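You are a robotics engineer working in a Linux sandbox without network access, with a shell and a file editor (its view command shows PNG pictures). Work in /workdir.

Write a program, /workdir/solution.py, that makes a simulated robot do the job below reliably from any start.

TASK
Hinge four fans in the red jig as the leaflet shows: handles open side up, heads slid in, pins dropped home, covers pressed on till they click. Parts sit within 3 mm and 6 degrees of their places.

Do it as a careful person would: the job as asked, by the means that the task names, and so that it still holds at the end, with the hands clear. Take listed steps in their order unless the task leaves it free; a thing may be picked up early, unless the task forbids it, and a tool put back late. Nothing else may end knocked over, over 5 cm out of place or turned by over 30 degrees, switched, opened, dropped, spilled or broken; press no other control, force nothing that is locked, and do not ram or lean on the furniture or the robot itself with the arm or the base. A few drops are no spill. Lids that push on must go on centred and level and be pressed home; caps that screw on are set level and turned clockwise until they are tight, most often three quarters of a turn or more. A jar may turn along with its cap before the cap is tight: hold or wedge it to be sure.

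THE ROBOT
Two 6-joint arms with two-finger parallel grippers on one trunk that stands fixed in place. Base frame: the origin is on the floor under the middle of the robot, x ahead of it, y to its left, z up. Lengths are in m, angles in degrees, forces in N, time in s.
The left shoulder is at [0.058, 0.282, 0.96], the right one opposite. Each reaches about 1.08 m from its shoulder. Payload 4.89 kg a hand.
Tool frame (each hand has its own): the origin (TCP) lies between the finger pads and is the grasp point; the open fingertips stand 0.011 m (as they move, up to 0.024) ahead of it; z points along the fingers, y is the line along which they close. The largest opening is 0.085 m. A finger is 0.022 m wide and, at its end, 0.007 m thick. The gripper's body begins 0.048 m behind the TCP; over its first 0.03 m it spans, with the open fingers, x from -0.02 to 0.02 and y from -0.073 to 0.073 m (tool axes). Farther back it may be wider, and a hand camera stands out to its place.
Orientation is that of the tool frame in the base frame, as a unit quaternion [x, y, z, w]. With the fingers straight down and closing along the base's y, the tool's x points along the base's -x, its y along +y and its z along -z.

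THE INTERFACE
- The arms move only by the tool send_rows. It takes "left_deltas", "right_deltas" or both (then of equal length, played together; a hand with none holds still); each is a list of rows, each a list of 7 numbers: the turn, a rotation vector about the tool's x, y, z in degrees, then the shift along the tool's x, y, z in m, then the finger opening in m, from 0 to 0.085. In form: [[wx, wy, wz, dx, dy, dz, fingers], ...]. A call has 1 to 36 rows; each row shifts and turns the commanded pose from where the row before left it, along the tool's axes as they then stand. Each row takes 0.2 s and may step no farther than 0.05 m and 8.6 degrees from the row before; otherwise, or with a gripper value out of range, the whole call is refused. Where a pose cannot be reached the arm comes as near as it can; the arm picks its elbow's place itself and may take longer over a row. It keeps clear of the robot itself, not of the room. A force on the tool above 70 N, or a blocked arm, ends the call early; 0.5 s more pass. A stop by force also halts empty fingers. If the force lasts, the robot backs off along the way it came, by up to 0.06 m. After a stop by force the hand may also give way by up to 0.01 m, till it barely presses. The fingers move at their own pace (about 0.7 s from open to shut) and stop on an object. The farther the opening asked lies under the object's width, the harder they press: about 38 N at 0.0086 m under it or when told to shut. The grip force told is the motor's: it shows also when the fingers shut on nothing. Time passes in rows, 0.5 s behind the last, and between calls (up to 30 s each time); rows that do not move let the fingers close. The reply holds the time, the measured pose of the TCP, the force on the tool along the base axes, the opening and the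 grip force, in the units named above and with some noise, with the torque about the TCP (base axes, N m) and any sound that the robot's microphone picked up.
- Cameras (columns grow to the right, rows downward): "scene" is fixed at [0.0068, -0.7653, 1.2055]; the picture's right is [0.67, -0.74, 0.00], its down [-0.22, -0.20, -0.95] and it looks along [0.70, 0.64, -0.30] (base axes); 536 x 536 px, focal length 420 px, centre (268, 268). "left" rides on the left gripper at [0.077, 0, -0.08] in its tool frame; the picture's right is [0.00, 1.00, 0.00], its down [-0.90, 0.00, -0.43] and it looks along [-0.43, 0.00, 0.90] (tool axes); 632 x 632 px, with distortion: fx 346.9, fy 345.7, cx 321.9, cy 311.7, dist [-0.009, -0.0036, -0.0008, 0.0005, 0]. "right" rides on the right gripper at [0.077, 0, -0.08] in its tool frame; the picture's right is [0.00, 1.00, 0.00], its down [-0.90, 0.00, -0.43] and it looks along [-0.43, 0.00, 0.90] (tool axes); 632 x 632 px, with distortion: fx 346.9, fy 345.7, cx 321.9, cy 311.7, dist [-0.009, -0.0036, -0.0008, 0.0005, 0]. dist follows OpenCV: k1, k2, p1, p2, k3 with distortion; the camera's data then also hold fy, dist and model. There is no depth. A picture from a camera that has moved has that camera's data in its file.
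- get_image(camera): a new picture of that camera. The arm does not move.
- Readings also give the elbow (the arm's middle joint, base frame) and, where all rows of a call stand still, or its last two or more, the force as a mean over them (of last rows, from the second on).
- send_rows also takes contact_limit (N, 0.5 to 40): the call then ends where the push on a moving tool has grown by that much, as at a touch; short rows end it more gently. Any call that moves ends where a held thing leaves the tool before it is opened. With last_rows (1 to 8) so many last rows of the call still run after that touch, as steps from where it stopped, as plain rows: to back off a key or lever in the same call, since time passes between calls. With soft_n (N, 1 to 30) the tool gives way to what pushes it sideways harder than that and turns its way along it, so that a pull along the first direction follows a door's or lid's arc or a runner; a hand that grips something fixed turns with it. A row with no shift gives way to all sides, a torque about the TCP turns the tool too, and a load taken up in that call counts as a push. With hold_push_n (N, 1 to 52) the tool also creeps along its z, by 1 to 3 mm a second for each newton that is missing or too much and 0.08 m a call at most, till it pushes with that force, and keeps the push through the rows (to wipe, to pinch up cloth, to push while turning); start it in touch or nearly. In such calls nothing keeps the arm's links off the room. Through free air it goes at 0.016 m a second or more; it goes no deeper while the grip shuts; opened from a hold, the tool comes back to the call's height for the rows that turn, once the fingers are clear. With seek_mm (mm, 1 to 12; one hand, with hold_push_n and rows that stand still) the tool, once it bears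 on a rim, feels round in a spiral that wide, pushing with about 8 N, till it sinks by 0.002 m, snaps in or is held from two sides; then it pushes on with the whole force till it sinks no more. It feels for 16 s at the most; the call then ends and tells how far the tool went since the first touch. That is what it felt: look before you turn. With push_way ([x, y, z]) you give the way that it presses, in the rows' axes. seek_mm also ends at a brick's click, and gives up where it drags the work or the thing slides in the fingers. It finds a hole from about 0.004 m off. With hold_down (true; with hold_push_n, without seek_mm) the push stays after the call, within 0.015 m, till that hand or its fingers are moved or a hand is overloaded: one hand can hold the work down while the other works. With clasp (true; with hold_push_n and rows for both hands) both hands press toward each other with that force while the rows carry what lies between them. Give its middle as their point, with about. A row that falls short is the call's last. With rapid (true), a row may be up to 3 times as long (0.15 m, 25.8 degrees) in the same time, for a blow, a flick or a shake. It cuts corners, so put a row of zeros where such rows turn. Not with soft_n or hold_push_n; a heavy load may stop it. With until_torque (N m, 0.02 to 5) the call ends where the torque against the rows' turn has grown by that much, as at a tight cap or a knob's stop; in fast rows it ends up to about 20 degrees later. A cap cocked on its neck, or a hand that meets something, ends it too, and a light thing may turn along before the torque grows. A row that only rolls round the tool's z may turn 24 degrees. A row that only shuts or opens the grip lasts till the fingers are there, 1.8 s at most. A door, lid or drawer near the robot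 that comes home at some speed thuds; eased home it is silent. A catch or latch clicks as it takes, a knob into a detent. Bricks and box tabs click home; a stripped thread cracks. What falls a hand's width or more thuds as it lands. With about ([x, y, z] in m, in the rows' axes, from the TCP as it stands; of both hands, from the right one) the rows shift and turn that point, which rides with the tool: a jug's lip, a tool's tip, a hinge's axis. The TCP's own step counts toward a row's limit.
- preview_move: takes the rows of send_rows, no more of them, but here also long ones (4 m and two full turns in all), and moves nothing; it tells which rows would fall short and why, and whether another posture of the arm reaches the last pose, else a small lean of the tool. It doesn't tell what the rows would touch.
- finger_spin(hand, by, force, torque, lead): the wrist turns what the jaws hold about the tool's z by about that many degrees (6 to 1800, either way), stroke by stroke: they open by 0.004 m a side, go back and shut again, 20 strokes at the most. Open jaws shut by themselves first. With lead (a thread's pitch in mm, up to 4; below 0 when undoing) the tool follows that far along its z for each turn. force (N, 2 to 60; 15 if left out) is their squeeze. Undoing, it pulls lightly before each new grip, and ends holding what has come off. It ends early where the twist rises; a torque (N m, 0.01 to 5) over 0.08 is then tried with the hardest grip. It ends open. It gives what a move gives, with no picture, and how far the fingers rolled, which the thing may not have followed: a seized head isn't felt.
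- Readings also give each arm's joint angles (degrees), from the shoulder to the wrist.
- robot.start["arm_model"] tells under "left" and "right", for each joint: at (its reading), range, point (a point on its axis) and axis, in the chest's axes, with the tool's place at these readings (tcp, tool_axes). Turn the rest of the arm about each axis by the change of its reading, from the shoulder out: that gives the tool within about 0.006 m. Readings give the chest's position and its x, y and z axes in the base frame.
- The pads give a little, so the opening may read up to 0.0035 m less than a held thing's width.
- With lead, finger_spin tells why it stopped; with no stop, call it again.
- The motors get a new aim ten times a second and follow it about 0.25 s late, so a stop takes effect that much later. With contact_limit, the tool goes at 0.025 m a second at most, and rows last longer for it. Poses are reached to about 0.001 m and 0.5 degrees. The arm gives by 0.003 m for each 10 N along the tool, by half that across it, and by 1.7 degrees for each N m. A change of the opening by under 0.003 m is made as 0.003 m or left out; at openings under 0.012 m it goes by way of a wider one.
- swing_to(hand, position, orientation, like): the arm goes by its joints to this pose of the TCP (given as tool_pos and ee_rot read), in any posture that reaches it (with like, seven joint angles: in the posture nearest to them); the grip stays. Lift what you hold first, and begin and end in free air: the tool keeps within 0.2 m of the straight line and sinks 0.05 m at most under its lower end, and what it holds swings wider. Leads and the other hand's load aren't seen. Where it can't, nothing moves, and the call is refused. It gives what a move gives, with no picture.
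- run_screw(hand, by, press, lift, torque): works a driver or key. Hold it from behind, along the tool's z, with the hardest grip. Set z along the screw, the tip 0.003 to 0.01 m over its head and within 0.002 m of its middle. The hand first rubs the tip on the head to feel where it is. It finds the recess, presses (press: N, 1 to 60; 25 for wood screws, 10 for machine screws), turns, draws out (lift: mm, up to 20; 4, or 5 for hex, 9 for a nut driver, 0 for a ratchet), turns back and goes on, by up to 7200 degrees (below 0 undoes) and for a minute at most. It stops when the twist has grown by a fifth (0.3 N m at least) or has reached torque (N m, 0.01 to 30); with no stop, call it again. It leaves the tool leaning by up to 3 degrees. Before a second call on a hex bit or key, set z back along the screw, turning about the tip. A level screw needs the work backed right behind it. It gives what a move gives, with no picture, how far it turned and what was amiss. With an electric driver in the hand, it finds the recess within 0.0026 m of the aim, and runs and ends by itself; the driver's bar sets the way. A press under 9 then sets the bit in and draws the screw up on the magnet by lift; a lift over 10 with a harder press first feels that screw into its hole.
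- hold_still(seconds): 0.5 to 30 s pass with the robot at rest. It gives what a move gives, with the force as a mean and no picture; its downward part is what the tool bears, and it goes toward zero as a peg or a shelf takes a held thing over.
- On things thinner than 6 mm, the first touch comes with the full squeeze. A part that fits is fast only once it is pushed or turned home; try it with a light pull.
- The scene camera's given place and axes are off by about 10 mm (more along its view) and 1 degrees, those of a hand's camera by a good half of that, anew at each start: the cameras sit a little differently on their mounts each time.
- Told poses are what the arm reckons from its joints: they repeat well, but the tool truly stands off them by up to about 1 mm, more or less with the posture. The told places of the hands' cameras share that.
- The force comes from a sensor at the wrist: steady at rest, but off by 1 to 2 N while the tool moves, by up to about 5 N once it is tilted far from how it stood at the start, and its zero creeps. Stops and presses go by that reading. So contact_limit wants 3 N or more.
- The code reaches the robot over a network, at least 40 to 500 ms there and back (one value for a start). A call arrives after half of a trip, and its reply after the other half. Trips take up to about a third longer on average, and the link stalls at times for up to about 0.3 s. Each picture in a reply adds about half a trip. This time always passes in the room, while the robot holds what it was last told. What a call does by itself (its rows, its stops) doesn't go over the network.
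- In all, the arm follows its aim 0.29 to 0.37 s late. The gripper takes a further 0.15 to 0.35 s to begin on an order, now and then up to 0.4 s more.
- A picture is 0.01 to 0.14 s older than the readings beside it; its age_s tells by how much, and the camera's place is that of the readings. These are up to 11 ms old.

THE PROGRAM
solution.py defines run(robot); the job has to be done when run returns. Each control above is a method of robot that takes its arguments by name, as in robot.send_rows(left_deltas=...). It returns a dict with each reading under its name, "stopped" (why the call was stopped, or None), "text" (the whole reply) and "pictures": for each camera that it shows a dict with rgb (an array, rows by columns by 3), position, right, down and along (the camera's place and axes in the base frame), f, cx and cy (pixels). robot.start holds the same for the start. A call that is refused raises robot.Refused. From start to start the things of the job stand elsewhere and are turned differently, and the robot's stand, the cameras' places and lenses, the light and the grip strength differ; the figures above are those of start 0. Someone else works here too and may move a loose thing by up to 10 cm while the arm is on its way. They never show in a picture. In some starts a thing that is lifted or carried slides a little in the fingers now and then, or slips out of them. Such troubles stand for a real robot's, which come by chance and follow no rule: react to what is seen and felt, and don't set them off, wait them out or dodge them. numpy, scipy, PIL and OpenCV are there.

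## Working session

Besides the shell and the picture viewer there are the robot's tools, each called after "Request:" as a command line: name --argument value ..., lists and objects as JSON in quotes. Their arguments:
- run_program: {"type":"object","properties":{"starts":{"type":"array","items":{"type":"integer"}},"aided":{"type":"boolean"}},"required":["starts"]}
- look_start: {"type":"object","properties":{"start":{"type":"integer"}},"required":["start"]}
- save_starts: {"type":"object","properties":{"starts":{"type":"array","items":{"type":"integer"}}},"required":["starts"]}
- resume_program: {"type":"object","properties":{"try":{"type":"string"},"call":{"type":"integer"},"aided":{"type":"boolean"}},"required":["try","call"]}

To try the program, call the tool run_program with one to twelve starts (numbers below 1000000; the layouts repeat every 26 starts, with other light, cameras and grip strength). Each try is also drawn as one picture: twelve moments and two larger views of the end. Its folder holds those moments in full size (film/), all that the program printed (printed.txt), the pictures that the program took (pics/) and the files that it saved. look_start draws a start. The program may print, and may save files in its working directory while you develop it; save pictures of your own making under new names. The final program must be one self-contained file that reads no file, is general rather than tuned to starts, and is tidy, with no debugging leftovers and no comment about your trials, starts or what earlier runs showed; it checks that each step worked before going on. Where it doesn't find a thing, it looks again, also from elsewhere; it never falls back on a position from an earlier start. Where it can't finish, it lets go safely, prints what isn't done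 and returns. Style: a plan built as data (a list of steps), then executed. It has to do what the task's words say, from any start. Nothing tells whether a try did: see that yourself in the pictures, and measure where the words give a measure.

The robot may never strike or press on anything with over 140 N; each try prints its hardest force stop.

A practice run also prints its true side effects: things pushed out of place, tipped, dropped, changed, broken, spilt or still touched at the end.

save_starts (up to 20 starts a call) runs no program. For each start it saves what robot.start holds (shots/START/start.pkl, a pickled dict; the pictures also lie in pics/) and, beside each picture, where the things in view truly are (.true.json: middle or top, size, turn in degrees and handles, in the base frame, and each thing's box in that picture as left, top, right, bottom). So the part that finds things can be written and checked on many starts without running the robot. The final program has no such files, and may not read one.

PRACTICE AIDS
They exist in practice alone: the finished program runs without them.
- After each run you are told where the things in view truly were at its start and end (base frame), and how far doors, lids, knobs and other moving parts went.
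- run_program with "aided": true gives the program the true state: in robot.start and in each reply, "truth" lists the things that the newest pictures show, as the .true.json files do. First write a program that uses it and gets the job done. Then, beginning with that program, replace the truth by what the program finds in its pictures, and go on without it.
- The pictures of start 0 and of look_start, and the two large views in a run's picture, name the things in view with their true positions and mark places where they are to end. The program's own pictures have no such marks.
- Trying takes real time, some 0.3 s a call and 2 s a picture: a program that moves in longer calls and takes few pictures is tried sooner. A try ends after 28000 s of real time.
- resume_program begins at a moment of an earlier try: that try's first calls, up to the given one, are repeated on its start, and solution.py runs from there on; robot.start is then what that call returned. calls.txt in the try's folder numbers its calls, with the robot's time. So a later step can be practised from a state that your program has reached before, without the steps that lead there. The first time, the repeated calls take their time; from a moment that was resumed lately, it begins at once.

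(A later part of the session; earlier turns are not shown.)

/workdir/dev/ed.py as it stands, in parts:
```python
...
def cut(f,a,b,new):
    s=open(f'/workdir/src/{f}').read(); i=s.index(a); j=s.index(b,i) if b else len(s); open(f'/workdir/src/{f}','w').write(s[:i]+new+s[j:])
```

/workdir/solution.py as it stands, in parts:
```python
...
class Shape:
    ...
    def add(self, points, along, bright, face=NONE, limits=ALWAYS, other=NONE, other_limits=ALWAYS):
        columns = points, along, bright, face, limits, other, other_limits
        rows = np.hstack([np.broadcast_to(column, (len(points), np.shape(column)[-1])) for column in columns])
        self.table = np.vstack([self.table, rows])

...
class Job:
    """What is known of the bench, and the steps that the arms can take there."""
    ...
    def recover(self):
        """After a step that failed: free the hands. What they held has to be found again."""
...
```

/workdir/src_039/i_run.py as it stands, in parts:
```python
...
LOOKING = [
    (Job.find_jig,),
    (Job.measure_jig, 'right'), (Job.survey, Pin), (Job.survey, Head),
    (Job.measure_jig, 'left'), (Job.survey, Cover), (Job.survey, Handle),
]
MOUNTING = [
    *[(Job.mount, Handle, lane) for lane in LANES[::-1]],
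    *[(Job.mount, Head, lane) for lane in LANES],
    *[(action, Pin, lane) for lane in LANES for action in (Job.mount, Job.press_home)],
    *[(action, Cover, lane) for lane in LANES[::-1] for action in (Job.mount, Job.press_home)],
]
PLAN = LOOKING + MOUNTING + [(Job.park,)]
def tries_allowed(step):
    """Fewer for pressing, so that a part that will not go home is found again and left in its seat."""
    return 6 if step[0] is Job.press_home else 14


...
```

```bash
cd /workdir; cat dev/ed.py | head -30; cat src/dev_common.py | head -100; cat dev/sm.sh; ls runs | tail -8
```

```text
def sub(f,a,b,n=1):
    s=open(f'/workdir/src/{f}').read(); assert a in s,(f,a); open(f'/workdir/src/{f}','w').write(s.replace(a,b,n))
def cut(f,a,b,new):
    s=open(f'/workdir/src/{f}').read(); i=s.index(a); j=s.index(b,i) if b else len(s); open(f'/workdir/src/{f}','w').write(s[:i]+new+s[j:])


import pickle, builtins, time, traceback, functools
np.set_printoptions(precision=2, suppress=True, linewidth=200)
_log = open('out.txt', 'w'); _calls = [0]; _views = []; _fits = []; _searches = []
_t = [0]
def say(*a): builtins.print(f'[{_calls[0]} {_t[0]:.0f}]', *a, file=_log, flush=True)
_look = Arm.look
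def _logged(self):
    v = _look(self); _calls[0] += 1; v.n = len(_views); v.meta = dict(told=v.told, arm=self.name, gap=self.width, focal=v.focal, centre=v.centre, lens=v.lens, mount=self.mount, mount_error=self.mount_error, call=_calls[0], origin=self.origin)
    _views.append(v.meta); return v
Arm.look = _logged
_read = Arm.read
def _read2(self, reply):
    _read(self, reply)
    if reply is not self.robot.start: _calls[0] += 1
    _t[0] = reply['t']
    h = [l for l in reply['text'].splitlines() if l.startswith('heard')]
    if reply['stopped'] or h: say('   ', self.name, 'STOP' if reply['stopped'] else '', (reply['stopped'] or '').replace('the force on the tool changed by as much as was asked; the commanded pose now lies on the row\'s line, as far along as the tool got','touch').replace('; the commanded pose is now the measured one',''), *h, 'at', self.pose[:3,3], 'F', self.force, 'w', round(self.width,1))
Arm.read = _read2
_fit = fit
def _name(shape): return next((k.name for k in KINDS if k.shape is shape), 'jig')
def fit(shape, pose, views, *a, **k):
    f = _fit(shape, pose, views, *a, **k)
    if len(views) == 1 and hasattr(views[0], 'n'): _fits.append((views[0].n, _name(shape), f.pose, f.score, f.count))
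    return f
def _wrap(cls, name, show):
    old = getattr(cls, name)
    @functools.wraps(old)
    def new(*a, **k):
        pre = show(a, None, None)
        r = old(*a, **k)
        show(a, r, pre if pre is not None else True)
        return r
    setattr(cls, name, new)
def _eul(p): return np.r_[p[:3,3], Rotation.from_matrix(p[:3,:3]).as_euler('xyz', degrees=True)].round(1)
def _s_see(a, r, pre):
    if pre is None: return a[1].pose
    f = _last[0]
    if len(a) == 3: say(f'  see {a[1].name} v{a[2].n}', _eul(a[1].pose), 'd', twist(inverse(pre) @ a[1].pose), 'sc', round(f.score, 2), f.count)
_last = [None]
def _hook_fitted(k):
    old = k.refitted
    def new(*a, **kw): _last[0] = old(*a, **kw); return _last[0]
    return new
_hooks = {k: _hook_fitted(k) for k in KINDS}
for _k in KINDS: _k.refitted = _hooks[_k]
def _s_lose(a, r, pre):
    if pre is None: say('  LOSE', a[1].name, a[1].lane, _eul(a[1].pose), a[2], _last[0] and (round(float(_last[0].score), 2), int(_last[0].count)))
_find = find_stray
def find_stray(part, views, target, known, fixed, rng):
    r = _find(part, views, target, known, fixed, rng)
    _searches.append(dict(kind=part.name, pose=part.pose, target=target, first=views[0].n, last=views[-1].n + 1, found=r, parts=[(p.name, p.pose, p.lane) for p in known], fixed=[(b.low, b.high, b.pose, b.radius) for b in fixed]))
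    say('  FOUND' if r is not None else '  no', part.name, f'v{views[0].n}-{views[-1].n}', target.round(), '' if r is None else _eul(part.plainest(r)))
    return r
def _s_load(a, r, pre):
    if pre is None: return a[1].hold.pose
    say(f'  load {a[1].load.name} v{a[2].n} d', twist(pre @ inverse(a[1].hold.pose)), 'sc', [round(float(f[3]), 2) for f in _fits[-2:]], 'w', round(a[1].width, 1))
def _s_grip(a, r, pre):
    t = a[1]
    if pre is None: say(f' grip {t.part.name} {t.arm.name} cost {t.cost:.1f} at', _eul(t.part.pose), 'start', round(t.start.dislike, 1), t.start.play, 'hold', t.part.holds.index(t.hold), round(t.hold.dislike, 1), 'lean', round(leaning(t.start.pose @ t.hold.pose)))
def _s_ease(a, r, pre):
    if pre is not None: say('  ease left', round(r, 2), twist(inverse(a[2]) @ a[1].load.pose)[:3], 'F', a[1].force)
def _s_press(a, r, pre):
    if pre is not None: say('  press', a[2], 'N: height over seat', np.round(r[1], 2))
def _s_end(a, r, pre):
    if pre is not None and (r is None or r.sort): say('  END', r and (['seat', 'spot', 'meeting'][r.sort], round(r.cost, 1)), r and _eul(r.pose))
def _s_survey(a, r, pre):
    if pre is not None: say('survey', a[1].name, [tuple(np.round(_eul(p.pose)[[0,1,2,5]]).astype(int).tolist()) for p in a[0].loose(a[1])])
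def _s_search(a, r, pre):
    if pre is None: say('SEARCH', a[1].name, _eul(a[1].pose), 'from v', len(_views))
def _s_named(name):
    def show(a, r, pre):
        if pre is None: say(' ', name.upper())
    return show
for _c, _n, _f in ((Job,'see',_s_see),(Job,'measure_load',_s_load),(Job,'grip',_s_grip),(Job,'ease',_s_ease),(Job,'press',_s_press),(Ways,'best_end',_s_end),(Job,'survey',_s_survey),(Job,'search',_s_search),(Job,'lose',_s_lose)): _wrap(_c, _n, _f)
for _n in ('put_down', 'hand_over'):
    if hasattr(Job, _n): _wrap(Job, _n, _s_named(_n))
_bd = best_drag
def best_drag(*a):
    t = time.process_time(); r = _bd(*a); say('  DRAG plan', r and (r.arm.name, _eul(r.tool @ DOWN), r.way.round(), r.on_top, round(r.cost, 1)), round(time.process_time() - t, 1)); return r
def _step(name):
    f = getattr(Job, name)
    @functools.wraps(f)
    def g(job, *a):
        say('STEP', name, *[getattr(x, 'name', x) for x in a]); _jobs[:] = [job]
        try: return f(job, *a)
        except Trouble as e: say('TROUBLE', e); raise
    setattr(Job, name, g)
_jobs = []
for _n in {s[0].__name__ for s in PLAN}: _step(_n)
PLAN, LOOKING, MOUNTING = ([(getattr(Job, s[0].__name__),) + tuple(s[1:]) for s in p] for p in (PLAN, LOOKING, MOUNTING))
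_run = run
def run(robot):
    try: _run(robot)
    except Exception: say(traceback.format_exc()); raise
    finally:
        for a in _jobs[0].arms: say(a.name, 'jig', twist(inverse(a.origin)), 'mount', twist(a.mount_error))
        say('RESULT', sum(s in _jobs[0].done for s in PLAN), 'of', len(PLAN))
        pickle.dump(dict(views=_views, fits=_fits, searches=_searches), open('views.pkl', 'wb'))
#!/bin/bash
# sm.sh run-prefix: the eventful lines of each run
for r in /workdir/runs/$1*; do echo "== ${r##*/} $(tail -1 $r/out.txt)"; grep -E "TROUBLE|LOSE|FOUND|  no |END|HAND_|PUT_|DRAG|EMUL|Error|force on the tool rose|blocked" $r/out.txt | grep -vE "not ready|left the tool|was let go|lies in the lane|come up with|^.*TROUBLE the .* (between|drawn|not where|go home)" | sed 's/  */ /g; s/np.float64//g; s/array//g; s/^\[\([0-9]*\) [0-9]*\]/\1/; s/EMULATED //' | uniq | cut -c1-${W:-130} | head -${N:-40}; done
039_start74
039_start75
040_start76
040_start77
040_start78
040_start79
040_start80
040_start81
```

```bash
cd /workdir/dev; python3 - <<'E'
from ed import *
cut('i_run.py','def run(robot):',None,'''def named(step):
    return ' '.join(str(getattr(word, '__name__', word)) for word in step)


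def run(robot):
    """Take the first step that is not done and has a try to spare, until none is left. Mount nothing unseen."""
    job, tries, reasons = Job(robot), Counter(), {}
    while steps := [step for step in PLAN if step not in job.done and tries[step] < tries_allowed(step)
                    and (step not in MOUNTING or job.done >= set(LOOKING))]:
        step = action, *arguments = steps[0]
        tries[step] += 1
        try:
            action(job, *arguments)
            job.done.add(step)
        except (Trouble, robot.Refused) as trouble:
            if str(trouble) != reasons.get(step):
                print(f'Trouble at {named(step)}: {trouble}')
            reasons[step] = str(trouble)
            with suppress(Trouble, robot.Refused):
                job.recover()
    for step in PLAN:
        if step not in job.done:
            print(f'Not done: {named(step)}:', reasons.get(step, 'not reached'))
''')
E
cd ..; ./build.sh; tail -45 solution.py; awk 'length>120' solution.py; python3 -m pyflakes solution.py 2>&1 | head
```

```text
2163 solution.py

# ---------------------------------------------------------------------------- the plan

LOOKING = [
    (Job.find_jig,),
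    (Job.measure_jig, 'right'), (Job.survey, Pin), (Job.survey, Head),
    (Job.measure_jig, 'left'), (Job.survey, Cover), (Job.survey, Handle),
]
MOUNTING = [
    *[(Job.mount, Handle, lane) for lane in LANES[::-1]],
    *[(Job.mount, Head, lane) for lane in LANES],
    *[(action, Pin, lane) for lane in LANES for action in (Job.mount, Job.press_home)],
    *[(action, Cover, lane) for lane in LANES[::-1] for action in (Job.mount, Job.press_home)],
]
PLAN = LOOKING + MOUNTING + [(Job.park,)]


def tries_allowed(step):
    """Fewer for pressing, so that a part that will not go home is found again and left in its seat."""
    return 6 if step[0] is Job.press_home else 14


def named(step):
    return ' '.join(str(getattr(word, '__name__', word)) for word in step)


def run(robot):
    """Take the first step that is not done and has a try to spare, until none is left. Mount nothing unseen."""
    job, tries, reasons = Job(robot), Counter(), {}
    while steps := [step for step in PLAN if step not in job.done and tries[step] < tries_allowed(step)
                    and (step not in MOUNTING or job.done >= set(LOOKING))]:
        step = action, *arguments = steps[0]
        tries[step] += 1
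        try:
            action(job, *arguments)
            job.done.add(step)
        except (Trouble, robot.Refused) as trouble:
            if str(trouble) != reasons.get(step):
                print(f'Trouble at {named(step)}: {trouble}')
            reasons[step] = str(trouble)
            with suppress(Trouble, robot.Refused):
                job.recover()
    for step in PLAN:
        if step not in job.done:
            print(f'Not done: {named(step)}:', reasons.get(step, 'not reached'))
python3.13: No module named pyflakes
```

Request:
run_program --starts '[82,83,84,85,86,87,88,89,90,91,92,93]'

```text
start 82: the program ran to its end; ended at 739 s after 353 calls; force stops 0; side effects: none; picture: runs/041_start82/film.png
truly, at the start (base frame, m): open fan handle middle [0.894, 0.12, 0.779], turned 4.0 degrees; loose fan head middle [0.776, -0.363, 0.792], turned -10.0 degrees; hinge pin middle [0.693, -0.157, 0.78], turned -98.0 degrees; open fan handle middle [0.889, 0.163, 0.779], turned -1.0 degrees; loose fan head middle [0.899, -0.385, 0.792], turned -10.0 degrees; hinge pin middle [0.688, -0.197, 0.78], turned -98.0 degrees; open fan handle middle [0.907, 0.204, 0.779], turned 4.0 degrees; loose fan head middle [0.76, -0.451, 0.792], turned -10.0 degrees; hinge pin middle [0.683, -0.236, 0.78], turned -98.0 degrees; open fan handle middle [0.953, 0.317, 0.779], turned 124.0 degrees; loose fan head middle [0.883, -0.473, 0.792], turned -10.0 degrees; hinge pin middle [0.677, -0.276, 0.78], turned -98.0 degrees; grey handle cover middle [0.74, 0.126, 0.774], turned 11.0 degrees; grey handle cover middle [0.73, 0.176, 0.774], turned 11.0 degrees; grey handle cover middle [0.721, 0.226, 0.774], turned 11.0 degrees; grey handle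 cover middle [0.711, 0.276, 0.774], turned 10.0 degrees
truly, at the end (base frame, m): open fan handle middle [0.809, -0.255, 0.794], turned 0.0 degrees; loose fan head middle [0.886, 0.011, 0.794], turned 0.0 degrees; open fan handle middle [0.809, -0.075, 0.794], turned 0.0 degrees; loose fan head middle [0.886, -0.08, 0.794], turned 0.0 degrees; open fan handle middle [0.809, -0.165, 0.794], turned 0.0 degrees; loose fan head middle [0.886, -0.26, 0.794], turned 0.0 degrees; open fan handle middle [0.809, 0.015, 0.794], turned 0.0 degrees; loose fan head middle [0.886, -0.17, 0.794], turned 0.0 degrees; grey handle cover middle [0.809, -0.255, 0.814], turned 0.0 degrees; grey handle cover middle [0.809, -0.165, 0.814], turned 0.0 degrees; grey handle cover middle [0.809, -0.075, 0.814], turned 0.0 degrees; grey handle cover middle [0.809, 0.015, 0.814], turned 1.0 degrees; spray bottle trigger middle [0.82, 0.536, 0.985], turned to -0.0 degrees (shut 0.0, open 20.0); spray bottle middle [0.82, 0.5, 0.895], turned -90.0 degrees
truly, parts that move: kitchen scale tare button slides from 0 (shut) to 2 (open) mm: -0 at the start, -0 to -0 on the way, -0 at the end; spray bottle trigger turns from 0 (shut) to 20 (open) degrees: -0 at the start, -0 to -0 on the way, -0 at the end

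start 83: the program ran to its end; ended at 730 s after 352 calls; force stops 0; side effects: none; picture: runs/041_start83/film.png
truly, at the start (base frame, m): open fan handle middle [0.889, 0.073, 0.779], turned 7.0 degrees; loose fan head middle [0.726, -0.44, 0.792], turned 6.0 degrees; hinge pin middle [0.665, -0.122, 0.78], turned -87.0 degrees; open fan handle middle [0.879, 0.249, 0.779], turned -33.0 degrees; loose fan head middle [0.85, -0.427, 0.792], turned 6.0 degrees; hinge pin middle [0.667, -0.162, 0.78], turned -87.0 degrees; open fan handle middle [0.889, 0.134, 0.779], turned -3.0 degrees; loose fan head middle [0.735, -0.53, 0.792], turned 6.0 degrees; hinge pin middle [0.669, -0.202, 0.78], turned -87.0 degrees; open fan handle middle [1.032, 0.227, 0.779], turned 112.0 degrees; loose fan head middle [0.86, -0.516, 0.792], turned 6.0 degrees; hinge pin middle [0.671, -0.242, 0.78], turned -87.0 degrees; grey handle cover middle [0.754, 0.103, 0.774], turned 2.0 degrees; grey handle cover middle [0.752, 0.154, 0.774], turned 3.0 degrees; grey handle cover middle [0.75, 0.205, 0.774], turned 3.0 degrees; grey handle cover middle [0.748, 0.256, 0.774], turned 1.0 degrees
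truly, at the end (base frame, m): open fan handle middle [0.809, -0.305, 0.794], turned 0.0 degrees; loose fan head middle [0.886, -0.129, 0.794], turned 0.0 degrees; open fan handle middle [0.809, -0.125, 0.794], turned 0.0 degrees; loose fan head middle [0.886, -0.04, 0.794], turned 0.0 degrees; open fan handle middle [0.809, -0.215, 0.794], turned 0.0 degrees; loose fan head middle [0.886, -0.31, 0.794], turned 0.0 degrees; open fan handle middle [0.809, -0.035, 0.794], turned 0.0 degrees; loose fan head middle [0.886, -0.219, 0.794], turned 0.0 degrees; grey handle cover middle [0.809, -0.305, 0.814], turned 0.0 degrees; grey handle cover middle [0.809, -0.215, 0.814], turned 0.0 degrees; grey handle cover middle [0.809, -0.125, 0.814], turned 0.0 degrees; grey handle cover middle [0.809, -0.035, 0.814], turned 0.0 degrees; spray bottle middle [0.82, 0.45, 0.895], turned -90.0 degrees
truly, parts that move: kitchen scale tare button slides from 0 (shut) to 2 (open) mm: -0 at the start, -0 to -0 on the way, -0 at the end; spray bottle trigger turns from 0 (shut) to 20 (open) degrees: -0 at the start, -0 to -0 on the way, -0 at the end

start 84: the program ran to its end; ended at 796 s after 355 calls; force stops 0; side effects: none; picture: runs/041_start84/film.png
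truly, at the start (base frame, m): open fan handle middle [0.842, -0.011, 0.779], turned -144.0 degrees; loose fan head middle [0.792, -0.524, 0.792], turned 1.0 degrees; hinge pin middle [0.652, -0.195, 0.78], turned -94.0 degrees; open fan handle middle [0.869, 0.078, 0.779], turned 16.0 degrees; loose fan head middle [0.917, -0.522, 0.792], turned 1.0 degrees; hinge pin middle [0.649, -0.235, 0.78], turned -94.0 degrees; open fan handle middle [0.673, 0.191, 0.779], turned -154.0 degrees; loose fan head middle [0.793, -0.614, 0.792], turned 1.0 degrees; hinge pin middle [0.646, -0.275, 0.78], turned -94.0 degrees; open fan handle middle [0.863, 0.208, 0.779], turned 70.0 degrees; loose fan head middle [0.918, -0.612, 0.792], turned 1.0 degrees; hinge pin middle [0.643, -0.315, 0.78], turned -94.0 degrees; grey handle cover middle [0.691, -0.043, 0.774], turned 9.0 degrees; grey handle cover middle [0.683, 0.007, 0.774], turned 9.0 degrees; grey handle cover middle [0.675, 0.058, 0.774], turned 9.0 degrees; grey handle cover middle [0.667, 0.108, 0.774], turned 8.0 degrees
truly, at the end (base frame, m): open fan handle middle [0.759, -0.406, 0.794], turned 0.0 degrees; loose fan head middle [0.836, -0.14, 0.794], turned 1.0 degrees; hinge pin middle [0.805, -0.135, 0.797], turned -105.0 degrees; open fan handle middle [0.759, -0.315, 0.794], turned -1.0 degrees; loose fan head middle [0.836, -0.23, 0.794], turned 0.0 degrees; hinge pin middle [0.805, -0.225, 0.797], turned -106.0 degrees; open fan handle middle [0.759, -0.225, 0.794], turned 0.0 degrees; loose fan head middle [0.836, -0.32, 0.794], turned 1.0 degrees; open fan handle middle [0.759, -0.135, 0.794], turned 0.0 degrees; loose fan head middle [0.836, -0.41, 0.794], turned 1.0 degrees; grey handle cover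 middle [0.759, -0.406, 0.814], turned 0.0 degrees; grey handle cover middle [0.759, -0.315, 0.814], turned 0.0 degrees; grey handle cover middle [0.759, -0.225, 0.814], turned 0.0 degrees; grey handle cover middle [0.759, -0.135, 0.814], turned 0.0 degrees; spray bottle trigger middle [0.77, 0.386, 0.985], turned to -0.0 degrees (shut 0.0, open 20.0); spray bottle middle [0.77, 0.35, 0.895], turned -90.0 degrees
truly, parts that move: kitchen scale tare button slides from 0 (shut) to 2 (open) mm: -0 at the start, -0 to -0 on the way, -0 at the end; spray bottle trigger turns from 0 (shut) to 20 (open) degrees: -0 at the start, -0 to -0 on the way, -0 at the end

start 85: the program ran to its end; ended at 786 s after 368 calls; force stops 0; side effects: none; picture: runs/041_start85/film.png
truly, at the start (base frame, m): open fan handle middle [0.831, 0.053, 0.779], turned -17.0 degrees; loose fan head middle [0.756, -0.426, 0.792], turned -6.0 degrees; hinge pin middle [0.656, -0.144, 0.78], turned -96.0 degrees; open fan handle middle [0.903, 0.117, 0.779], turned -1.0 degrees; loose fan head middle [0.88, -0.44, 0.792], turned -6.0 degrees; hinge pin middle [0.651, -0.184, 0.78], turned -96.0 degrees; open fan handle middle [0.897, 0.184, 0.779], turned 4.0 degrees; loose fan head middle [0.746, -0.516, 0.792], turned -6.0 degrees; hinge pin middle [0.647, -0.223, 0.78], turned -96.0 degrees; open fan handle middle [0.81, 0.286, 0.779], turned -94.0 degrees; loose fan head middle [0.87, -0.529, 0.792], turned -6.0 degrees; hinge pin middle [0.642, -0.263, 0.78], turned -96.0 degrees; grey handle cover middle [0.686, 0.11, 0.774], turned -2.0 degrees; grey handle cover middle [0.687, 0.161, 0.774], turned -2.0 degrees; grey handle cover middle [0.689,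 0.212, 0.774], turned -2.0 degrees; grey handle cover middle [0.691, 0.263, 0.774], turned -3.0 degrees
truly, at the end (base frame, m): open fan handle middle [0.759, -0.305, 0.794], turned 0.0 degrees; loose fan head middle [0.836, -0.039, 0.794], turned 0.0 degrees; open fan handle middle [0.758, -0.215, 0.794], turned 0.0 degrees; loose fan head middle [0.836, -0.13, 0.794], turned 1.0 degrees; open fan handle middle [0.759, -0.125, 0.794], turned 0.0 degrees; loose fan head middle [0.836, -0.219, 0.794], turned 0.0 degrees; open fan handle middle [0.759, -0.035, 0.794], turned 0.0 degrees; loose fan head middle [0.836, -0.309, 0.794], turned 0.0 degrees; grey handle cover middle [0.759, -0.305, 0.814], turned 0.0 degrees; grey handle cover middle [0.758, -0.215, 0.814], turned 1.0 degrees; grey handle cover middle [0.759, -0.125, 0.814], turned 0.0 degrees; grey handle cover middle [0.759, -0.035, 0.814], turned 0.0 degrees; spray bottle trigger middle [0.77, 0.486, 0.985], turned to -0.0 degrees (shut 0.0, open 20.0); spray bottle middle [0.77, 0.45, 0.895], turned -90.0 degrees
truly, parts that move: kitchen scale tare button slides from 0 (shut) to 2 (open) mm: -0 at the start, -0 to -0 on the way, -0 at the end; spray bottle trigger turns from 0 (shut) to 20 (open) degrees: -0 at the start, -0 to -0 on the way, -0 at the end

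start 86: the program ran to its end; ended at 958 s after 407 calls; force stops 0; side effects: none; picture: runs/041_start86/film.png
truly, at the start (base frame, m): open fan handle middle [0.976, 0.23, 0.779], turned 57.0 degrees; loose fan head middle [0.712, -0.399, 0.792], turned 1.0 degrees; hinge pin middle [0.652, -0.095, 0.78], turned -98.0 degrees; open fan handle middle [0.811, 0.121, 0.779], turned -16.0 degrees; loose fan head middle [0.837, -0.397, 0.792], turned 1.0 degrees; hinge pin middle [0.646, -0.134, 0.78], turned -98.0 degrees; open fan handle middle [0.841, 0.201, 0.779], turned 11.0 degrees; loose fan head middle [0.713, -0.489, 0.792], turned 1.0 degrees; hinge pin middle [0.641, -0.174, 0.78], turned -98.0 degrees; open fan handle middle [0.862, 0.277, 0.779], turned -25.0 degrees; loose fan head middle [0.838, -0.487, 0.792], turned 1.0 degrees; hinge pin middle [0.635, -0.214, 0.78], turned -98.0 degrees; grey handle cover middle [0.671, 0.11, 0.774], turned 2.0 degrees; grey handle cover middle [0.669, 0.161, 0.774], turned 3.0 degrees; grey handle cover middle [0.667, 0.212, 0.774], turned 3.0 degrees; grey handle cover middle [0.664, 0.263, 0.774], turned 1.0 degrees
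truly, at the end (base frame, m): open fan handle middle [0.759, 0.015, 0.794], turned 0.0 degrees; loose fan head middle [0.836, -0.08, 0.794], turned 1.0 degrees; open fan handle middle [0.759, -0.256, 0.794], turned 0.0 degrees; loose fan head middle [0.836, 0.011, 0.794], turned 0.0 degrees; open fan handle middle [0.759, -0.165, 0.794], turned 0.0 degrees; loose fan head middle [0.836, -0.26, 0.794], turned 0.0 degrees; open fan handle middle [0.758, -0.075, 0.794], turned 0.0 degrees; loose fan head middle [0.836, -0.169, 0.794], turned 0.0 degrees; grey handle cover middle [0.759, -0.256, 0.814], turned 0.0 degrees; grey handle cover middle [0.759, -0.165, 0.814], turned 0.0 degrees; grey handle cover middle [0.758, -0.075, 0.814], turned 0.0 degrees; grey handle cover middle [0.759, 0.015, 0.814], turned -1.0 degrees; spray bottle middle [0.77, 0.5, 0.895], turned -90.0 degrees
truly, parts that move: spray bottle trigger turns from 0 (shut) to 20 (open) degrees: -0 at the start, -0 to -0 on the way, -0 at the end; kitchen scale tare button slides from 0 (shut) to 2 (open) mm: -0 at the start, -0 to -0 on the way, -0 at the end
Trouble at mount Head -45.0: the right arm was held up: stopped in row 15 (right hand): the held thing left the tool; the commanded pose is now the measured one
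Trouble at mount Head -135.0: the head is not where it was

start 87: the program ran to its end; ended at 730 s after 349 calls; force stops 0; side effects: none; picture: runs/041_start87/film.png
truly, at the start (base frame, m): open fan handle middle [0.888, -0.051, 0.779], turned 4.0 degrees; loose fan head middle [0.749, -0.517, 0.792], turned -3.0 degrees; hinge pin middle [0.69, -0.226, 0.78], turned -90.0 degrees; open fan handle middle [0.86, 0.011, 0.779], turned 5.0 degrees; loose fan head middle [0.874, -0.524, 0.792], turned -3.0 degrees; hinge pin middle [0.691, -0.266, 0.78], turned -90.0 degrees; open fan handle middle [0.893, 0.078, 0.779], turned -170.0 degrees; loose fan head middle [0.744, -0.607, 0.792], turned -3.0 degrees; hinge pin middle [0.691, -0.306, 0.78], turned -90.0 degrees; open fan handle middle [0.947, 0.19, 0.779], turned -58.0 degrees; loose fan head middle [0.869, -0.614, 0.792], turned -3.0 degrees; hinge pin middle [0.691, -0.346, 0.78], turned -90.0 degrees; grey handle cover middle [0.711, -0.024, 0.774], turned -4.0 degrees; grey handle cover middle [0.715, 0.027, 0.774], turned -4.0 degrees; grey handle cover middle [0.718, 0.078, 0.774], turned -4.0 degrees; grey handle cover middle [0.722, 0.129, 0.774], turned -5.0 degrees
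truly, at the end (base frame, m): open fan handle middle [0.809, -0.405, 0.794], turned 0.0 degrees; loose fan head middle [0.886, -0.23, 0.794], turned 0.0 degrees; open fan handle middle [0.809, -0.315, 0.794], turned 0.0 degrees; loose fan head middle [0.886, -0.14, 0.794], turned 0.0 degrees; open fan handle middle [0.809, -0.225, 0.794], turned 0.0 degrees; loose fan head middle [0.886, -0.41, 0.794], turned 0.0 degrees; hinge pin middle [0.855, -0.315, 0.797], turned -84.0 degrees; open fan handle middle [0.809, -0.135, 0.794], turned 0.0 degrees; loose fan head middle [0.886, -0.32, 0.794], turned -1.0 degrees; grey handle cover middle [0.809, -0.405, 0.814], turned 0.0 degrees; grey handle cover middle [0.809, -0.315, 0.814], turned 0.0 degrees; grey handle cover middle [0.809, -0.225, 0.814], turned 1.0 degrees; grey handle cover middle [0.809, -0.135, 0.814], turned -1.0 degrees; pin block middle [0.691, -0.286, 0.769], turned -90.0 degrees; spray bottle middle [0.82, 0.35, 0.895], turned -90.0 degrees
truly, parts that move: kitchen scale tare button slides from 0 (shut) to 2 (open) mm: -0 at the start, -0 to -0 on the way, -0 at the end; spray bottle trigger turns from 0 (shut) to 20 (open) degrees: -0 at the start, -0 to -0 on the way, -0 at the end; carton flap turns from 0 (shut) to 150 (open) degrees: 100 at the start, 100 to 100 on the way, 100 at the end

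start 88: the program ran to its end; ended at 793 s after 358 calls; force stops 0; side effects: none; picture: runs/041_start88/film.png
truly, at the start (base frame, m): open fan handle middle [0.873, 0.058, 0.779], turned -10.0 degrees; loose fan head middle [0.811, -0.439, 0.792], turned 7.0 degrees; hinge pin middle [0.683, -0.139, 0.78], turned -82.0 degrees; open fan handle middle [0.919, 0.107, 0.779], turned 2.0 degrees; loose fan head middle [0.935, -0.424, 0.792], turned 7.0 degrees; hinge pin middle [0.688, -0.178, 0.78], turned -82.0 degrees; open fan handle middle [1.0, 0.179, 0.779], turned 35.0 degrees; loose fan head middle [0.822, -0.529, 0.792], turned 7.0 degrees; hinge pin middle [0.693, -0.218, 0.78], turned -82.0 degrees; open fan handle middle [0.877, 0.271, 0.779], turned 152.0 degrees; loose fan head middle [0.946, -0.514, 0.792], turned 7.0 degrees; hinge pin middle [0.699, -0.258, 0.78], turned -82.0 degrees; grey handle cover middle [0.73, 0.059, 0.774], turned 1.0 degrees; grey handle cover middle [0.729, 0.11, 0.774], turned 2.0 degrees; grey handle cover middle [0.728, 0.161, 0.774], turned 2.0 degrees; grey handle cover middle [0.727, 0.212, 0.774], turned 0.0 degrees
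truly, at the end (base frame, m): open fan handle middle [0.809, -0.306, 0.794], turned 0.0 degrees; loose fan head middle [0.886, -0.129, 0.794], turned 0.0 degrees; open fan handle middle [0.809, -0.215, 0.794], turned 0.0 degrees; loose fan head middle [0.886, -0.04, 0.794], turned 0.0 degrees; open fan handle middle [0.809, -0.125, 0.794], turned 0.0 degrees; loose fan head middle [0.886, -0.31, 0.794], turned 0.0 degrees; open fan handle middle [0.808, -0.035, 0.794], turned 0.0 degrees; loose fan head middle [0.886, -0.22, 0.794], turned 0.0 degrees; grey handle cover middle [0.809, -0.306, 0.814], turned 0.0 degrees; grey handle cover middle [0.809, -0.215, 0.814], turned 0.0 degrees; grey handle cover middle [0.809, -0.125, 0.814], turned 0.0 degrees; grey handle cover middle [0.808, -0.035, 0.814], turned 0.0 degrees; spray bottle middle [0.82, 0.45, 0.895], turned -90.0 degrees
truly, parts that move: kitchen scale tare button slides from 0 (shut) to 2 (open) mm: -0 at the start, -0 to -0 on the way, -0 at the end; spray bottle trigger turns from 0 (shut) to 20 (open) degrees: -0 at the start, -0 to -0 on the way, -0 at the end

start 89: the program ran to its end; ended at 828 s after 367 calls; force stops 0; side effects: none; picture: runs/041_start89/film.png
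truly, at the start (base frame, m): open fan handle middle [0.906, 0.105, 0.779], turned 1.0 degrees; loose fan head middle [0.737, -0.364, 0.792], turned -12.0 degrees; hinge pin middle [0.705, -0.068, 0.78], turned -91.0 degrees; open fan handle middle [0.967, 0.192, 0.779], turned 19.0 degrees; loose fan head middle [0.859, -0.39, 0.792], turned -12.0 degrees; hinge pin middle [0.704, -0.108, 0.78], turned -91.0 degrees; open fan handle middle [1.025, 0.329, 0.779], turned -141.0 degrees; loose fan head middle [0.718, -0.452, 0.792], turned -12.0 degrees; hinge pin middle [0.704, -0.148, 0.78], turned -91.0 degrees; open fan handle middle [0.859, 0.315, 0.779], turned 126.0 degrees; loose fan head middle [0.84, -0.478, 0.792], turned -12.0 degrees; hinge pin middle [0.703, -0.188, 0.78], turned -91.0 degrees; grey handle cover middle [0.736, 0.102, 0.774], turned 2.0 degrees; grey handle cover middle [0.734, 0.153, 0.774], turned 3.0 degrees; grey handle cover middle [0.732, 0.204, 0.774], turned 3.0 degrees; grey handle cover middle [0.73, 0.255, 0.774], turned 1.0 degrees
truly, at the end (base frame, m): open fan handle middle [0.808, -0.255, 0.794], turned 0.0 degrees; loose fan head middle [0.886, 0.01, 0.794], turned 0.0 degrees; open fan handle middle [0.809, -0.165, 0.794], turned 0.0 degrees; loose fan head middle [0.886, -0.08, 0.794], turned 1.0 degrees; open fan handle middle [0.809, 0.015, 0.794], turned 0.0 degrees; loose fan head middle [0.886, -0.259, 0.794], turned 0.0 degrees; open fan handle middle [0.809, -0.076, 0.794], turned 0.0 degrees; loose fan head middle [0.886, -0.169, 0.794], turned -1.0 degrees; grey handle cover middle [0.808, -0.255, 0.814], turned 1.0 degrees; grey handle cover middle [0.809, -0.165, 0.814], turned 0.0 degrees; grey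 handle cover middle [0.809, -0.075, 0.814], turned 0.0 degrees; grey handle cover middle [0.809, 0.015, 0.814], turned 0.0 degrees; spray bottle middle [0.82, 0.5, 0.895], turned -90.0 degrees
truly, parts that move: kitchen scale tare button slides from 0 (shut) to 2 (open) mm: -0 at the start, -0 to -0 on the way, -0 at the end; spray bottle trigger turns from 0 (shut) to 20 (open) degrees: -0 at the start, -0 to -0 on the way, -0 at the end

start 90: the program ran to its end; ended at 829 s after 364 calls; force stops 0; side effects: none; picture: runs/041_start90/film.png
truly, at the start (base frame, m): open fan handle middle [0.858, 0.276, 0.779], turned -4.0 degrees; loose fan head middle [0.614, -0.421, 0.792], turned 0.0 degrees; hinge pin middle [0.59, -0.14, 0.78], turned -101.0 degrees; open fan handle middle [0.788, 0.093, 0.779], turned 2.0 degrees; loose fan head middle [0.739, -0.421, 0.792], turned 0.0 degrees; hinge pin middle [0.582, -0.179, 0.78], turned -101.0 degrees; open fan handle middle [0.652, 0.302, 0.779], turned -127.0 degrees; loose fan head middle [0.614, -0.511, 0.792], turned 0.0 degrees; hinge pin middle [0.575, -0.218, 0.78], turned -101.0 degrees; open fan handle middle [0.909, 0.194, 0.779], turned -39.0 degrees; loose fan head middle [0.739, -0.511, 0.792], turned 0.0 degrees; hinge pin middle [0.568, -0.258, 0.78], turned -101.0 degrees; grey handle cover middle [0.635, 0.059, 0.774], turned 0.0 degrees; grey handle cover middle [0.635, 0.11, 0.774], turned 0.0 degrees; grey handle cover middle [0.635, 0.161, 0.774], turned 0.0 degrees; grey handle cover middle [0.635, 0.212, 0.774], turned -1.0 degrees
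truly, at the end (base frame, m): open fan handle middle [0.709, -0.035, 0.794], turned 0.0 degrees; loose fan head middle [0.786, -0.13, 0.794], turned 1.0 degrees; open fan handle middle [0.709, -0.305, 0.794], turned 0.0 degrees; loose fan head middle [0.786, -0.039, 0.794], turned 0.0 degrees; open fan handle middle [0.709, -0.215, 0.794], turned 0.0 degrees; loose fan head middle [0.787, -0.31, 0.794], turned 0.0 degrees; open fan handle middle [0.709, -0.125, 0.794], turned 0.0 degrees; loose fan head middle [0.786, -0.219, 0.794], turned -1.0 degrees; grey handle cover middle [0.709, -0.305, 0.814], turned -1.0 degrees; grey handle cover middle [0.709, -0.215, 0.814], turned 0.0 degrees; grey handle cover middle [0.709, -0.125, 0.814], turned 0.0 degrees; grey handle cover middle [0.709, -0.035, 0.814], turned 0.0 degrees; spray bottle trigger middle [0.72, 0.487, 0.985], turned to -0.0 degrees (shut 0.0, open 20.0); spray bottle middle [0.72, 0.45, 0.895], turned -90.0 degrees; head rest middle [0.678, -0.466, 0.772], turned -90.0 degrees; pin block middle [0.579, -0.198, 0.769], turned -100.0 degrees
truly, parts that move: spray bottle trigger turns from 0 (shut) to 20 (open) degrees: -0 at the start, -0 to -0 on the way, -0 at the end; kitchen scale tare button slides from 0 (shut) to 2 (open) mm: -0 at the start, -0 to -0 on the way, -0 at the end

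start 91: the program ran to its end; ended at 813 s after 363 calls; force stops 0; side effects: none; picture: runs/041_start91/film.png
truly, at the start (base frame, m): open fan handle middle [0.906, 0.106, 0.779], turned -3.0 degrees; loose fan head middle [0.822, -0.401, 0.792], turned 7.0 degrees; hinge pin middle [0.683, -0.069, 0.78], turned -88.0 degrees; open fan handle middle [1.021, 0.233, 0.779], turned -66.0 degrees; loose fan head middle [0.946, -0.385, 0.792], turned 7.0 degrees; hinge pin middle [0.685, -0.109, 0.78], turned -88.0 degrees; open fan handle middle [0.883, 0.221, 0.779], turned -22.0 degrees; loose fan head middle [0.833, -0.49, 0.792], turned 7.0 degrees; hinge pin middle [0.686, -0.149, 0.78], turned -88.0 degrees; open fan handle middle [0.872, 0.35, 0.779], turned 167.0 degrees; loose fan head middle [0.957, -0.474, 0.792], turned 7.0 degrees; hinge pin middle [0.688, -0.189, 0.78], turned -88.0 degrees; grey handle cover middle [0.749, 0.102, 0.774], turned 5.0 degrees; grey handle cover middle [0.745, 0.153, 0.774], turned 6.0 degrees; grey handle cover middle [0.74, 0.204, 0.774], turned 6.0 degrees; grey handle cover middle [0.735, 0.254, 0.774], turned 4.0 degrees
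truly, at the end (base frame, m): open fan handle middle [0.809, -0.255, 0.794], turned 0.0 degrees; loose fan head middle [0.886, -0.08, 0.794], turned 0.0 degrees; open fan handle middle [0.809, -0.075, 0.794], turned 0.0 degrees; loose fan head middle [0.887, 0.01, 0.794], turned 0.0 degrees; open fan handle middle [0.809, -0.165, 0.794], turned 0.0 degrees; loose fan head middle [0.886, -0.259, 0.794], turned 0.0 degrees; open fan handle middle [0.809, 0.014, 0.794], turned 0.0 degrees; loose fan head middle [0.886, -0.17, 0.794], turned 0.0 degrees; grey handle cover middle [0.809, -0.255, 0.814], turned 1.0 degrees; grey handle cover middle [0.809, -0.165, 0.814], turned 0.0 degrees; grey handle cover middle [0.809, -0.075, 0.814], turned 0.0 degrees; grey handle cover middle [0.809, 0.014, 0.814], turned 0.0 degrees; spray bottle middle [0.82, 0.5, 0.895], turned -90.0 degrees
truly, parts that move: kitchen scale tare button slides from 0 (shut) to 2 (open) mm: -0 at the start, -0 to -0 on the way, -0 at the end; spray bottle trigger turns from 0 (shut) to 20 (open) degrees: -0 at the start, -0 to -0 on the way, -0 at the end

start 92: the program ran to its end; ended at 802 s after 371 calls; force stops 0; side effects: none; picture: runs/041_start92/film.png
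truly, at the start (base frame, m): open fan handle middle [0.754, 0.354, 0.779], turned -29.0 degrees; loose fan head middle [0.804, -0.374, 0.792], turned -5.0 degrees; hinge pin middle [0.685, -0.067, 0.78], turned -91.0 degrees; open fan handle middle [0.898, 0.117, 0.779], turned -1.0 degrees; loose fan head middle [0.929, -0.385, 0.792], turned -5.0 degrees; hinge pin middle [0.684, -0.107, 0.78], turned -91.0 degrees; open fan handle middle [0.963, 0.193, 0.779], turned 179.0 degrees; loose fan head middle [0.797, -0.464, 0.792], turned -5.0 degrees; hinge pin middle [0.684, -0.147, 0.78], turned -91.0 degrees; open fan handle middle [1.052, 0.3, 0.779], turned -122.0 degrees; loose fan head middle [0.921, -0.475, 0.792], turned -5.0 degrees; hinge pin middle [0.683, -0.187, 0.78], turned -91.0 degrees; grey handle cover middle [0.755, 0.12, 0.774], turned 1.0 degrees; grey handle cover middle [0.754, 0.171, 0.774], turned 2.0 degrees; grey handle cover middle [0.753, 0.222, 0.774], turned 1.0 degrees; grey handle cover middle [0.752, 0.273, 0.774], turned 0.0 degrees
truly, at the end (base frame, m): open fan handle middle [0.809, -0.165, 0.794], turned 0.0 degrees; loose fan head middle [0.886, 0.01, 0.794], turned 1.0 degrees; open fan handle middle [0.809, -0.255, 0.794], turned 0.0 degrees; loose fan head middle [0.886, -0.08, 0.794], turned 0.0 degrees; open fan handle middle [0.809, -0.075, 0.794], turned 0.0 degrees; loose fan head middle [0.886, -0.169, 0.794], turned 0.0 degrees; open fan handle middle [0.809, 0.015, 0.794], turned 0.0 degrees; loose fan head middle [0.886, -0.259, 0.794], turned 0.0 degrees; grey handle cover middle [0.809, -0.255, 0.814], turned 0.0 degrees; grey handle cover middle [0.809, -0.165, 0.814], turned 0.0 degrees; grey handle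 cover middle [0.809, -0.075, 0.814], turned 1.0 degrees; grey handle cover middle [0.809, 0.015, 0.814], turned 0.0 degrees; spray bottle middle [0.82, 0.5, 0.895], turned -90.0 degrees
truly, parts that move: spray bottle trigger turns from 0 (shut) to 20 (open) degrees: -0 at the start, -0 to -0 on the way, -0 at the end; kitchen scale tare button slides from 0 (shut) to 2 (open) mm: -0 at the start, -0 to -0 on the way, -0 at the end

start 93: the program ran to its end; ended at 820 s after 358 calls; force stops 0; side effects: none; picture: runs/041_start93/film.png
truly, at the start (base frame, m): open fan handle middle [0.789, 0.201, 0.779], turned 94.0 degrees; loose fan head middle [0.772, -0.549, 0.792], turned -3.0 degrees; hinge pin middle [0.657, -0.281, 0.78], turned -93.0 degrees; open fan handle middle [0.817, 0.002, 0.779], turned 171.0 degrees; loose fan head middle [0.897, -0.555, 0.792], turned -3.0 degrees; hinge pin middle [0.655, -0.321, 0.78], turned -93.0 degrees; open fan handle middle [0.935, 0.092, 0.779], turned -77.0 degrees; loose fan head middle [0.768, -0.639, 0.792], turned -3.0 degrees; hinge pin middle [0.653, -0.361, 0.78], turned -93.0 degrees; open fan handle middle [0.828, 0.084, 0.779], turned -4.0 degrees; loose fan head middle [0.893, -0.645, 0.792], turned -3.0 degrees; hinge pin middle [0.652, -0.401, 0.78], turned -93.0 degrees; grey handle cover middle [0.674, -0.036, 0.774], turned -10.0 degrees; grey handle cover middle [0.682, 0.014, 0.774], turned -9.0 degrees; grey handle cover middle [0.69, 0.064, 0.774], turned -9.0 degrees; grey handle cover middle [0.699, 0.114, 0.774], turned -10.0 degrees
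truly, at the end (base frame, m): open fan handle middle [0.759, -0.225, 0.794], turned 0.0 degrees; loose fan head middle [0.836, -0.139, 0.794], turned 0.0 degrees; open fan handle middle [0.759, -0.405, 0.794], turned 0.0 degrees; loose fan head middle [0.836, -0.23, 0.794], turned 0.0 degrees; open fan handle middle [0.759, -0.135, 0.794], turned 0.0 degrees; loose fan head middle [0.837, -0.319, 0.794], turned 0.0 degrees; open fan handle middle [0.759, -0.315, 0.794], turned 0.0 degrees; loose fan head middle [0.836, -0.41, 0.794], turned 0.0 degrees; grey handle cover middle [0.759, -0.405, 0.814], turned 0.0 degrees; grey handle cover middle [0.759, -0.315, 0.814], turned 1.0 degrees; grey handle cover middle [0.759, -0.225, 0.814], turned 0.0 degrees; grey handle cover middle [0.759, -0.135, 0.814], turned 1.0 degrees; spray bottle middle [0.77, 0.35, 0.895], turned -90.0 degrees; pin block middle [0.654, -0.341, 0.769], turned -92.0 degrees
truly, parts that move: kitchen scale tare button slides from 0 (shut) to 2 (open) mm: -0 at the start, -0 to -0 on the way, -0 at the end; spray bottle trigger turns from 0 (shut) to 20 (open) degrees: -0 at the start, -0 to -0 on the way, -0 at the end
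```

```bash
cd /workdir; cat src/[a-z]_*.py | cmp - solution.py && echo "solution.py = clean build"; grep -cE "open\(|pickle|EMUL|truth" solution.py; ls runs/041_start86; for r in runs/041_*; do echo "== $r: $(cat $r/printed.txt | wc -l) printed lines; $(ls $r | tr '\n' ' ')"; done; head -5 runs/041_start86/calls.txt; ls runs/041_start86/film; ls runs/041_start86/pics | wc -l
```

```text
solution.py = clean build
0
calls.txt
film
film.png
pics
printed.txt
solution.py
== runs/041_start82: 0 printed lines; calls.txt film film.png pics printed.txt solution.py 
== runs/041_start83: 0 printed lines; calls.txt film film.png pics printed.txt solution.py 
== runs/041_start84: 0 printed lines; calls.txt film film.png pics printed.txt solution.py 
== runs/041_start85: 0 printed lines; calls.txt film film.png pics printed.txt solution.py 
== runs/041_start86: 2 printed lines; calls.txt film film.png pics printed.txt solution.py 
== runs/041_start87: 0 printed lines; calls.txt film film.png pics printed.txt solution.py 
== runs/041_start88: 0 printed lines; calls.txt film film.png pics printed.txt solution.py 
== runs/041_start89: 0 printed lines; calls.txt film film.png pics printed.txt solution.py 
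== runs/041_start90: 0 printed lines; calls.txt film film.png pics printed.txt solution.py 
== runs/041_start91: 0 printed lines; calls.txt film film.png pics printed.txt solution.py 
== runs/041_start92: 0 printed lines; calls.txt film film.png pics printed.txt solution.py 
== runs/041_start93: 0 printed lines; calls.txt film film.png pics printed.txt solution.py 
1 3.5 s send_rows
2 6.5 s send_rows
3 6.7 s get_image
4 7.1 s get_image
5 12.0 s send_rows
00_0s.png
01_27s.png
02_78s.png
03_109s.png
04_146s.png
05_223s.png
06_286s.png
07_424s.png
08_529s.png
09_652s.png
10_902s.png
11_958s.png
226
```

View /workdir/runs/041_start86/film.png

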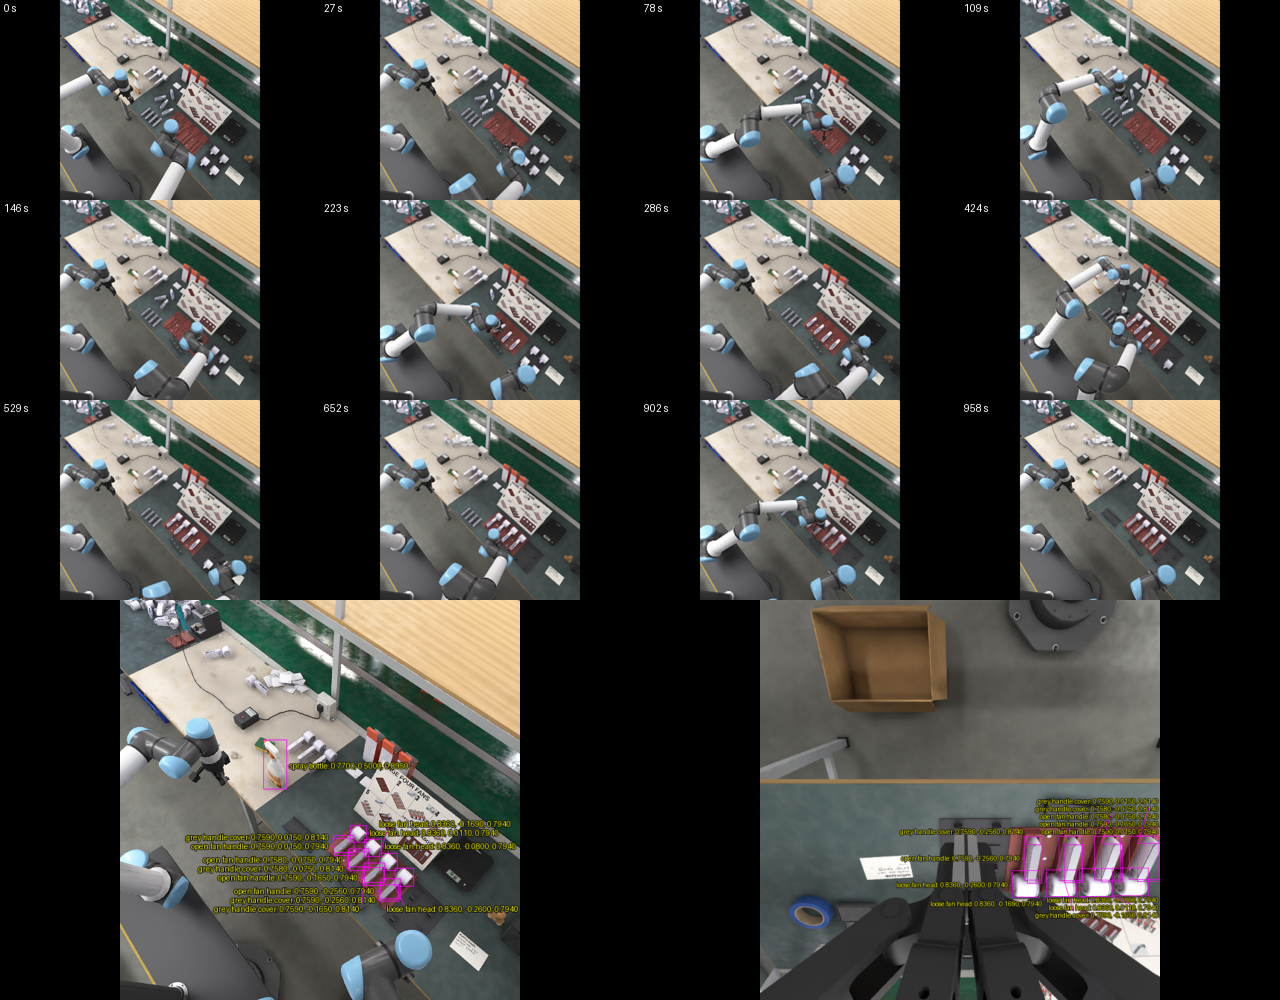

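```bash
cd /workdir; ls runs/041_start82/pics | tail -64 | grep png | tr '\n' ' '; echo; cat runs/041_start82/pics/$(ls runs/041_start82/pics | grep json | tail -20 | head -1); echo; sed -n 205,262p runs/041_start82/calls.txt | tr '\n' ';'
```

```text
219_left.png 224_left.png 226_left.png 237_left.png 243_right.png 248_right.png 251_right.png 262_right.png 264_right.png 269_right.png 272_right.png 282_right.png 284_right.png 290_right.png 292_right.png 302_right.png 306_right.png 311_right.png 314_right.png 321_right.png 328_right.png 333_right.png 336_right.png 344_right.png 352_left.png 358_left.png 361_left.png 368_left.png 376_left.png 381_left.png 383_left.png 390_left.png 
{"position": [0.5997, -0.2757, 0.9299], "right": [0.0011, 1.0, -0.0026], "down": [0.9018, 0.0001, 0.4321], "along": [0.4321, -0.0028, -0.9018], "f": 346.9, "cx": 321.9, "cy": 311.7, "fy": 345.7, "dist": [-0.009, -0.0036, -0.0008, 0.0005, 0], "model": "radial", "age_s": 0.039}
205 437.6 s send_rows;206 445.1 s send_rows;207 445.2 s get_image;208 446.1 s send_rows;209 448.2 s send_rows;210 450.1 s send_rows;211 451.9 s send_rows;212 452.0 s get_image;213 457.4 s send_rows;214 458.7 s send_rows;215 458.8 s get_image;216 460.1 s send_rows;217 462.0 s send_rows;218 463.2 s send_rows;219 464.7 s send_rows;220 466.4 s send_rows;221 469.3 s send_rows;222 471.9 s send_rows;223 474.5 s send_rows;224 476.2 s send_rows;225 476.2 s get_image;226 481.6 s send_rows;227 481.7 s get_image;228 482.6 s send_rows;229 484.7 s send_rows;230 486.6 s send_rows;231 488.4 s send_rows;232 488.5 s get_image;233 494.3 s send_rows;234 494.4 s get_image;235 495.7 s send_rows;236 497.4 s send_rows;237 498.7 s send_rows;238 500.3 s send_rows;239 502.0 s send_rows;240 504.9 s send_rows;241 507.5 s send_rows;242 510.2 s send_rows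;243 511.8 s send_rows;244 511.9 s get_image;245 516.8 s send_rows;246 516.8 s get_image;247 517.8 s send_rows;248 519.8 s send_rows;249 521.5 s send_rows;250 523.4 s send_rows;251 523.4 s get_image;252 528.1 s send_rows;253 528.1 s get_image;254 529.4 s send_rows;255 531.3 s send_rows;256 532.6 s send_rows;257 534.3 s send_rows;258 535.9 s send_rows;259 539.0 s send_rows;260 541.8 s send_rows;261 544.5 s send_rows;262 546.1 s send_rows;
```

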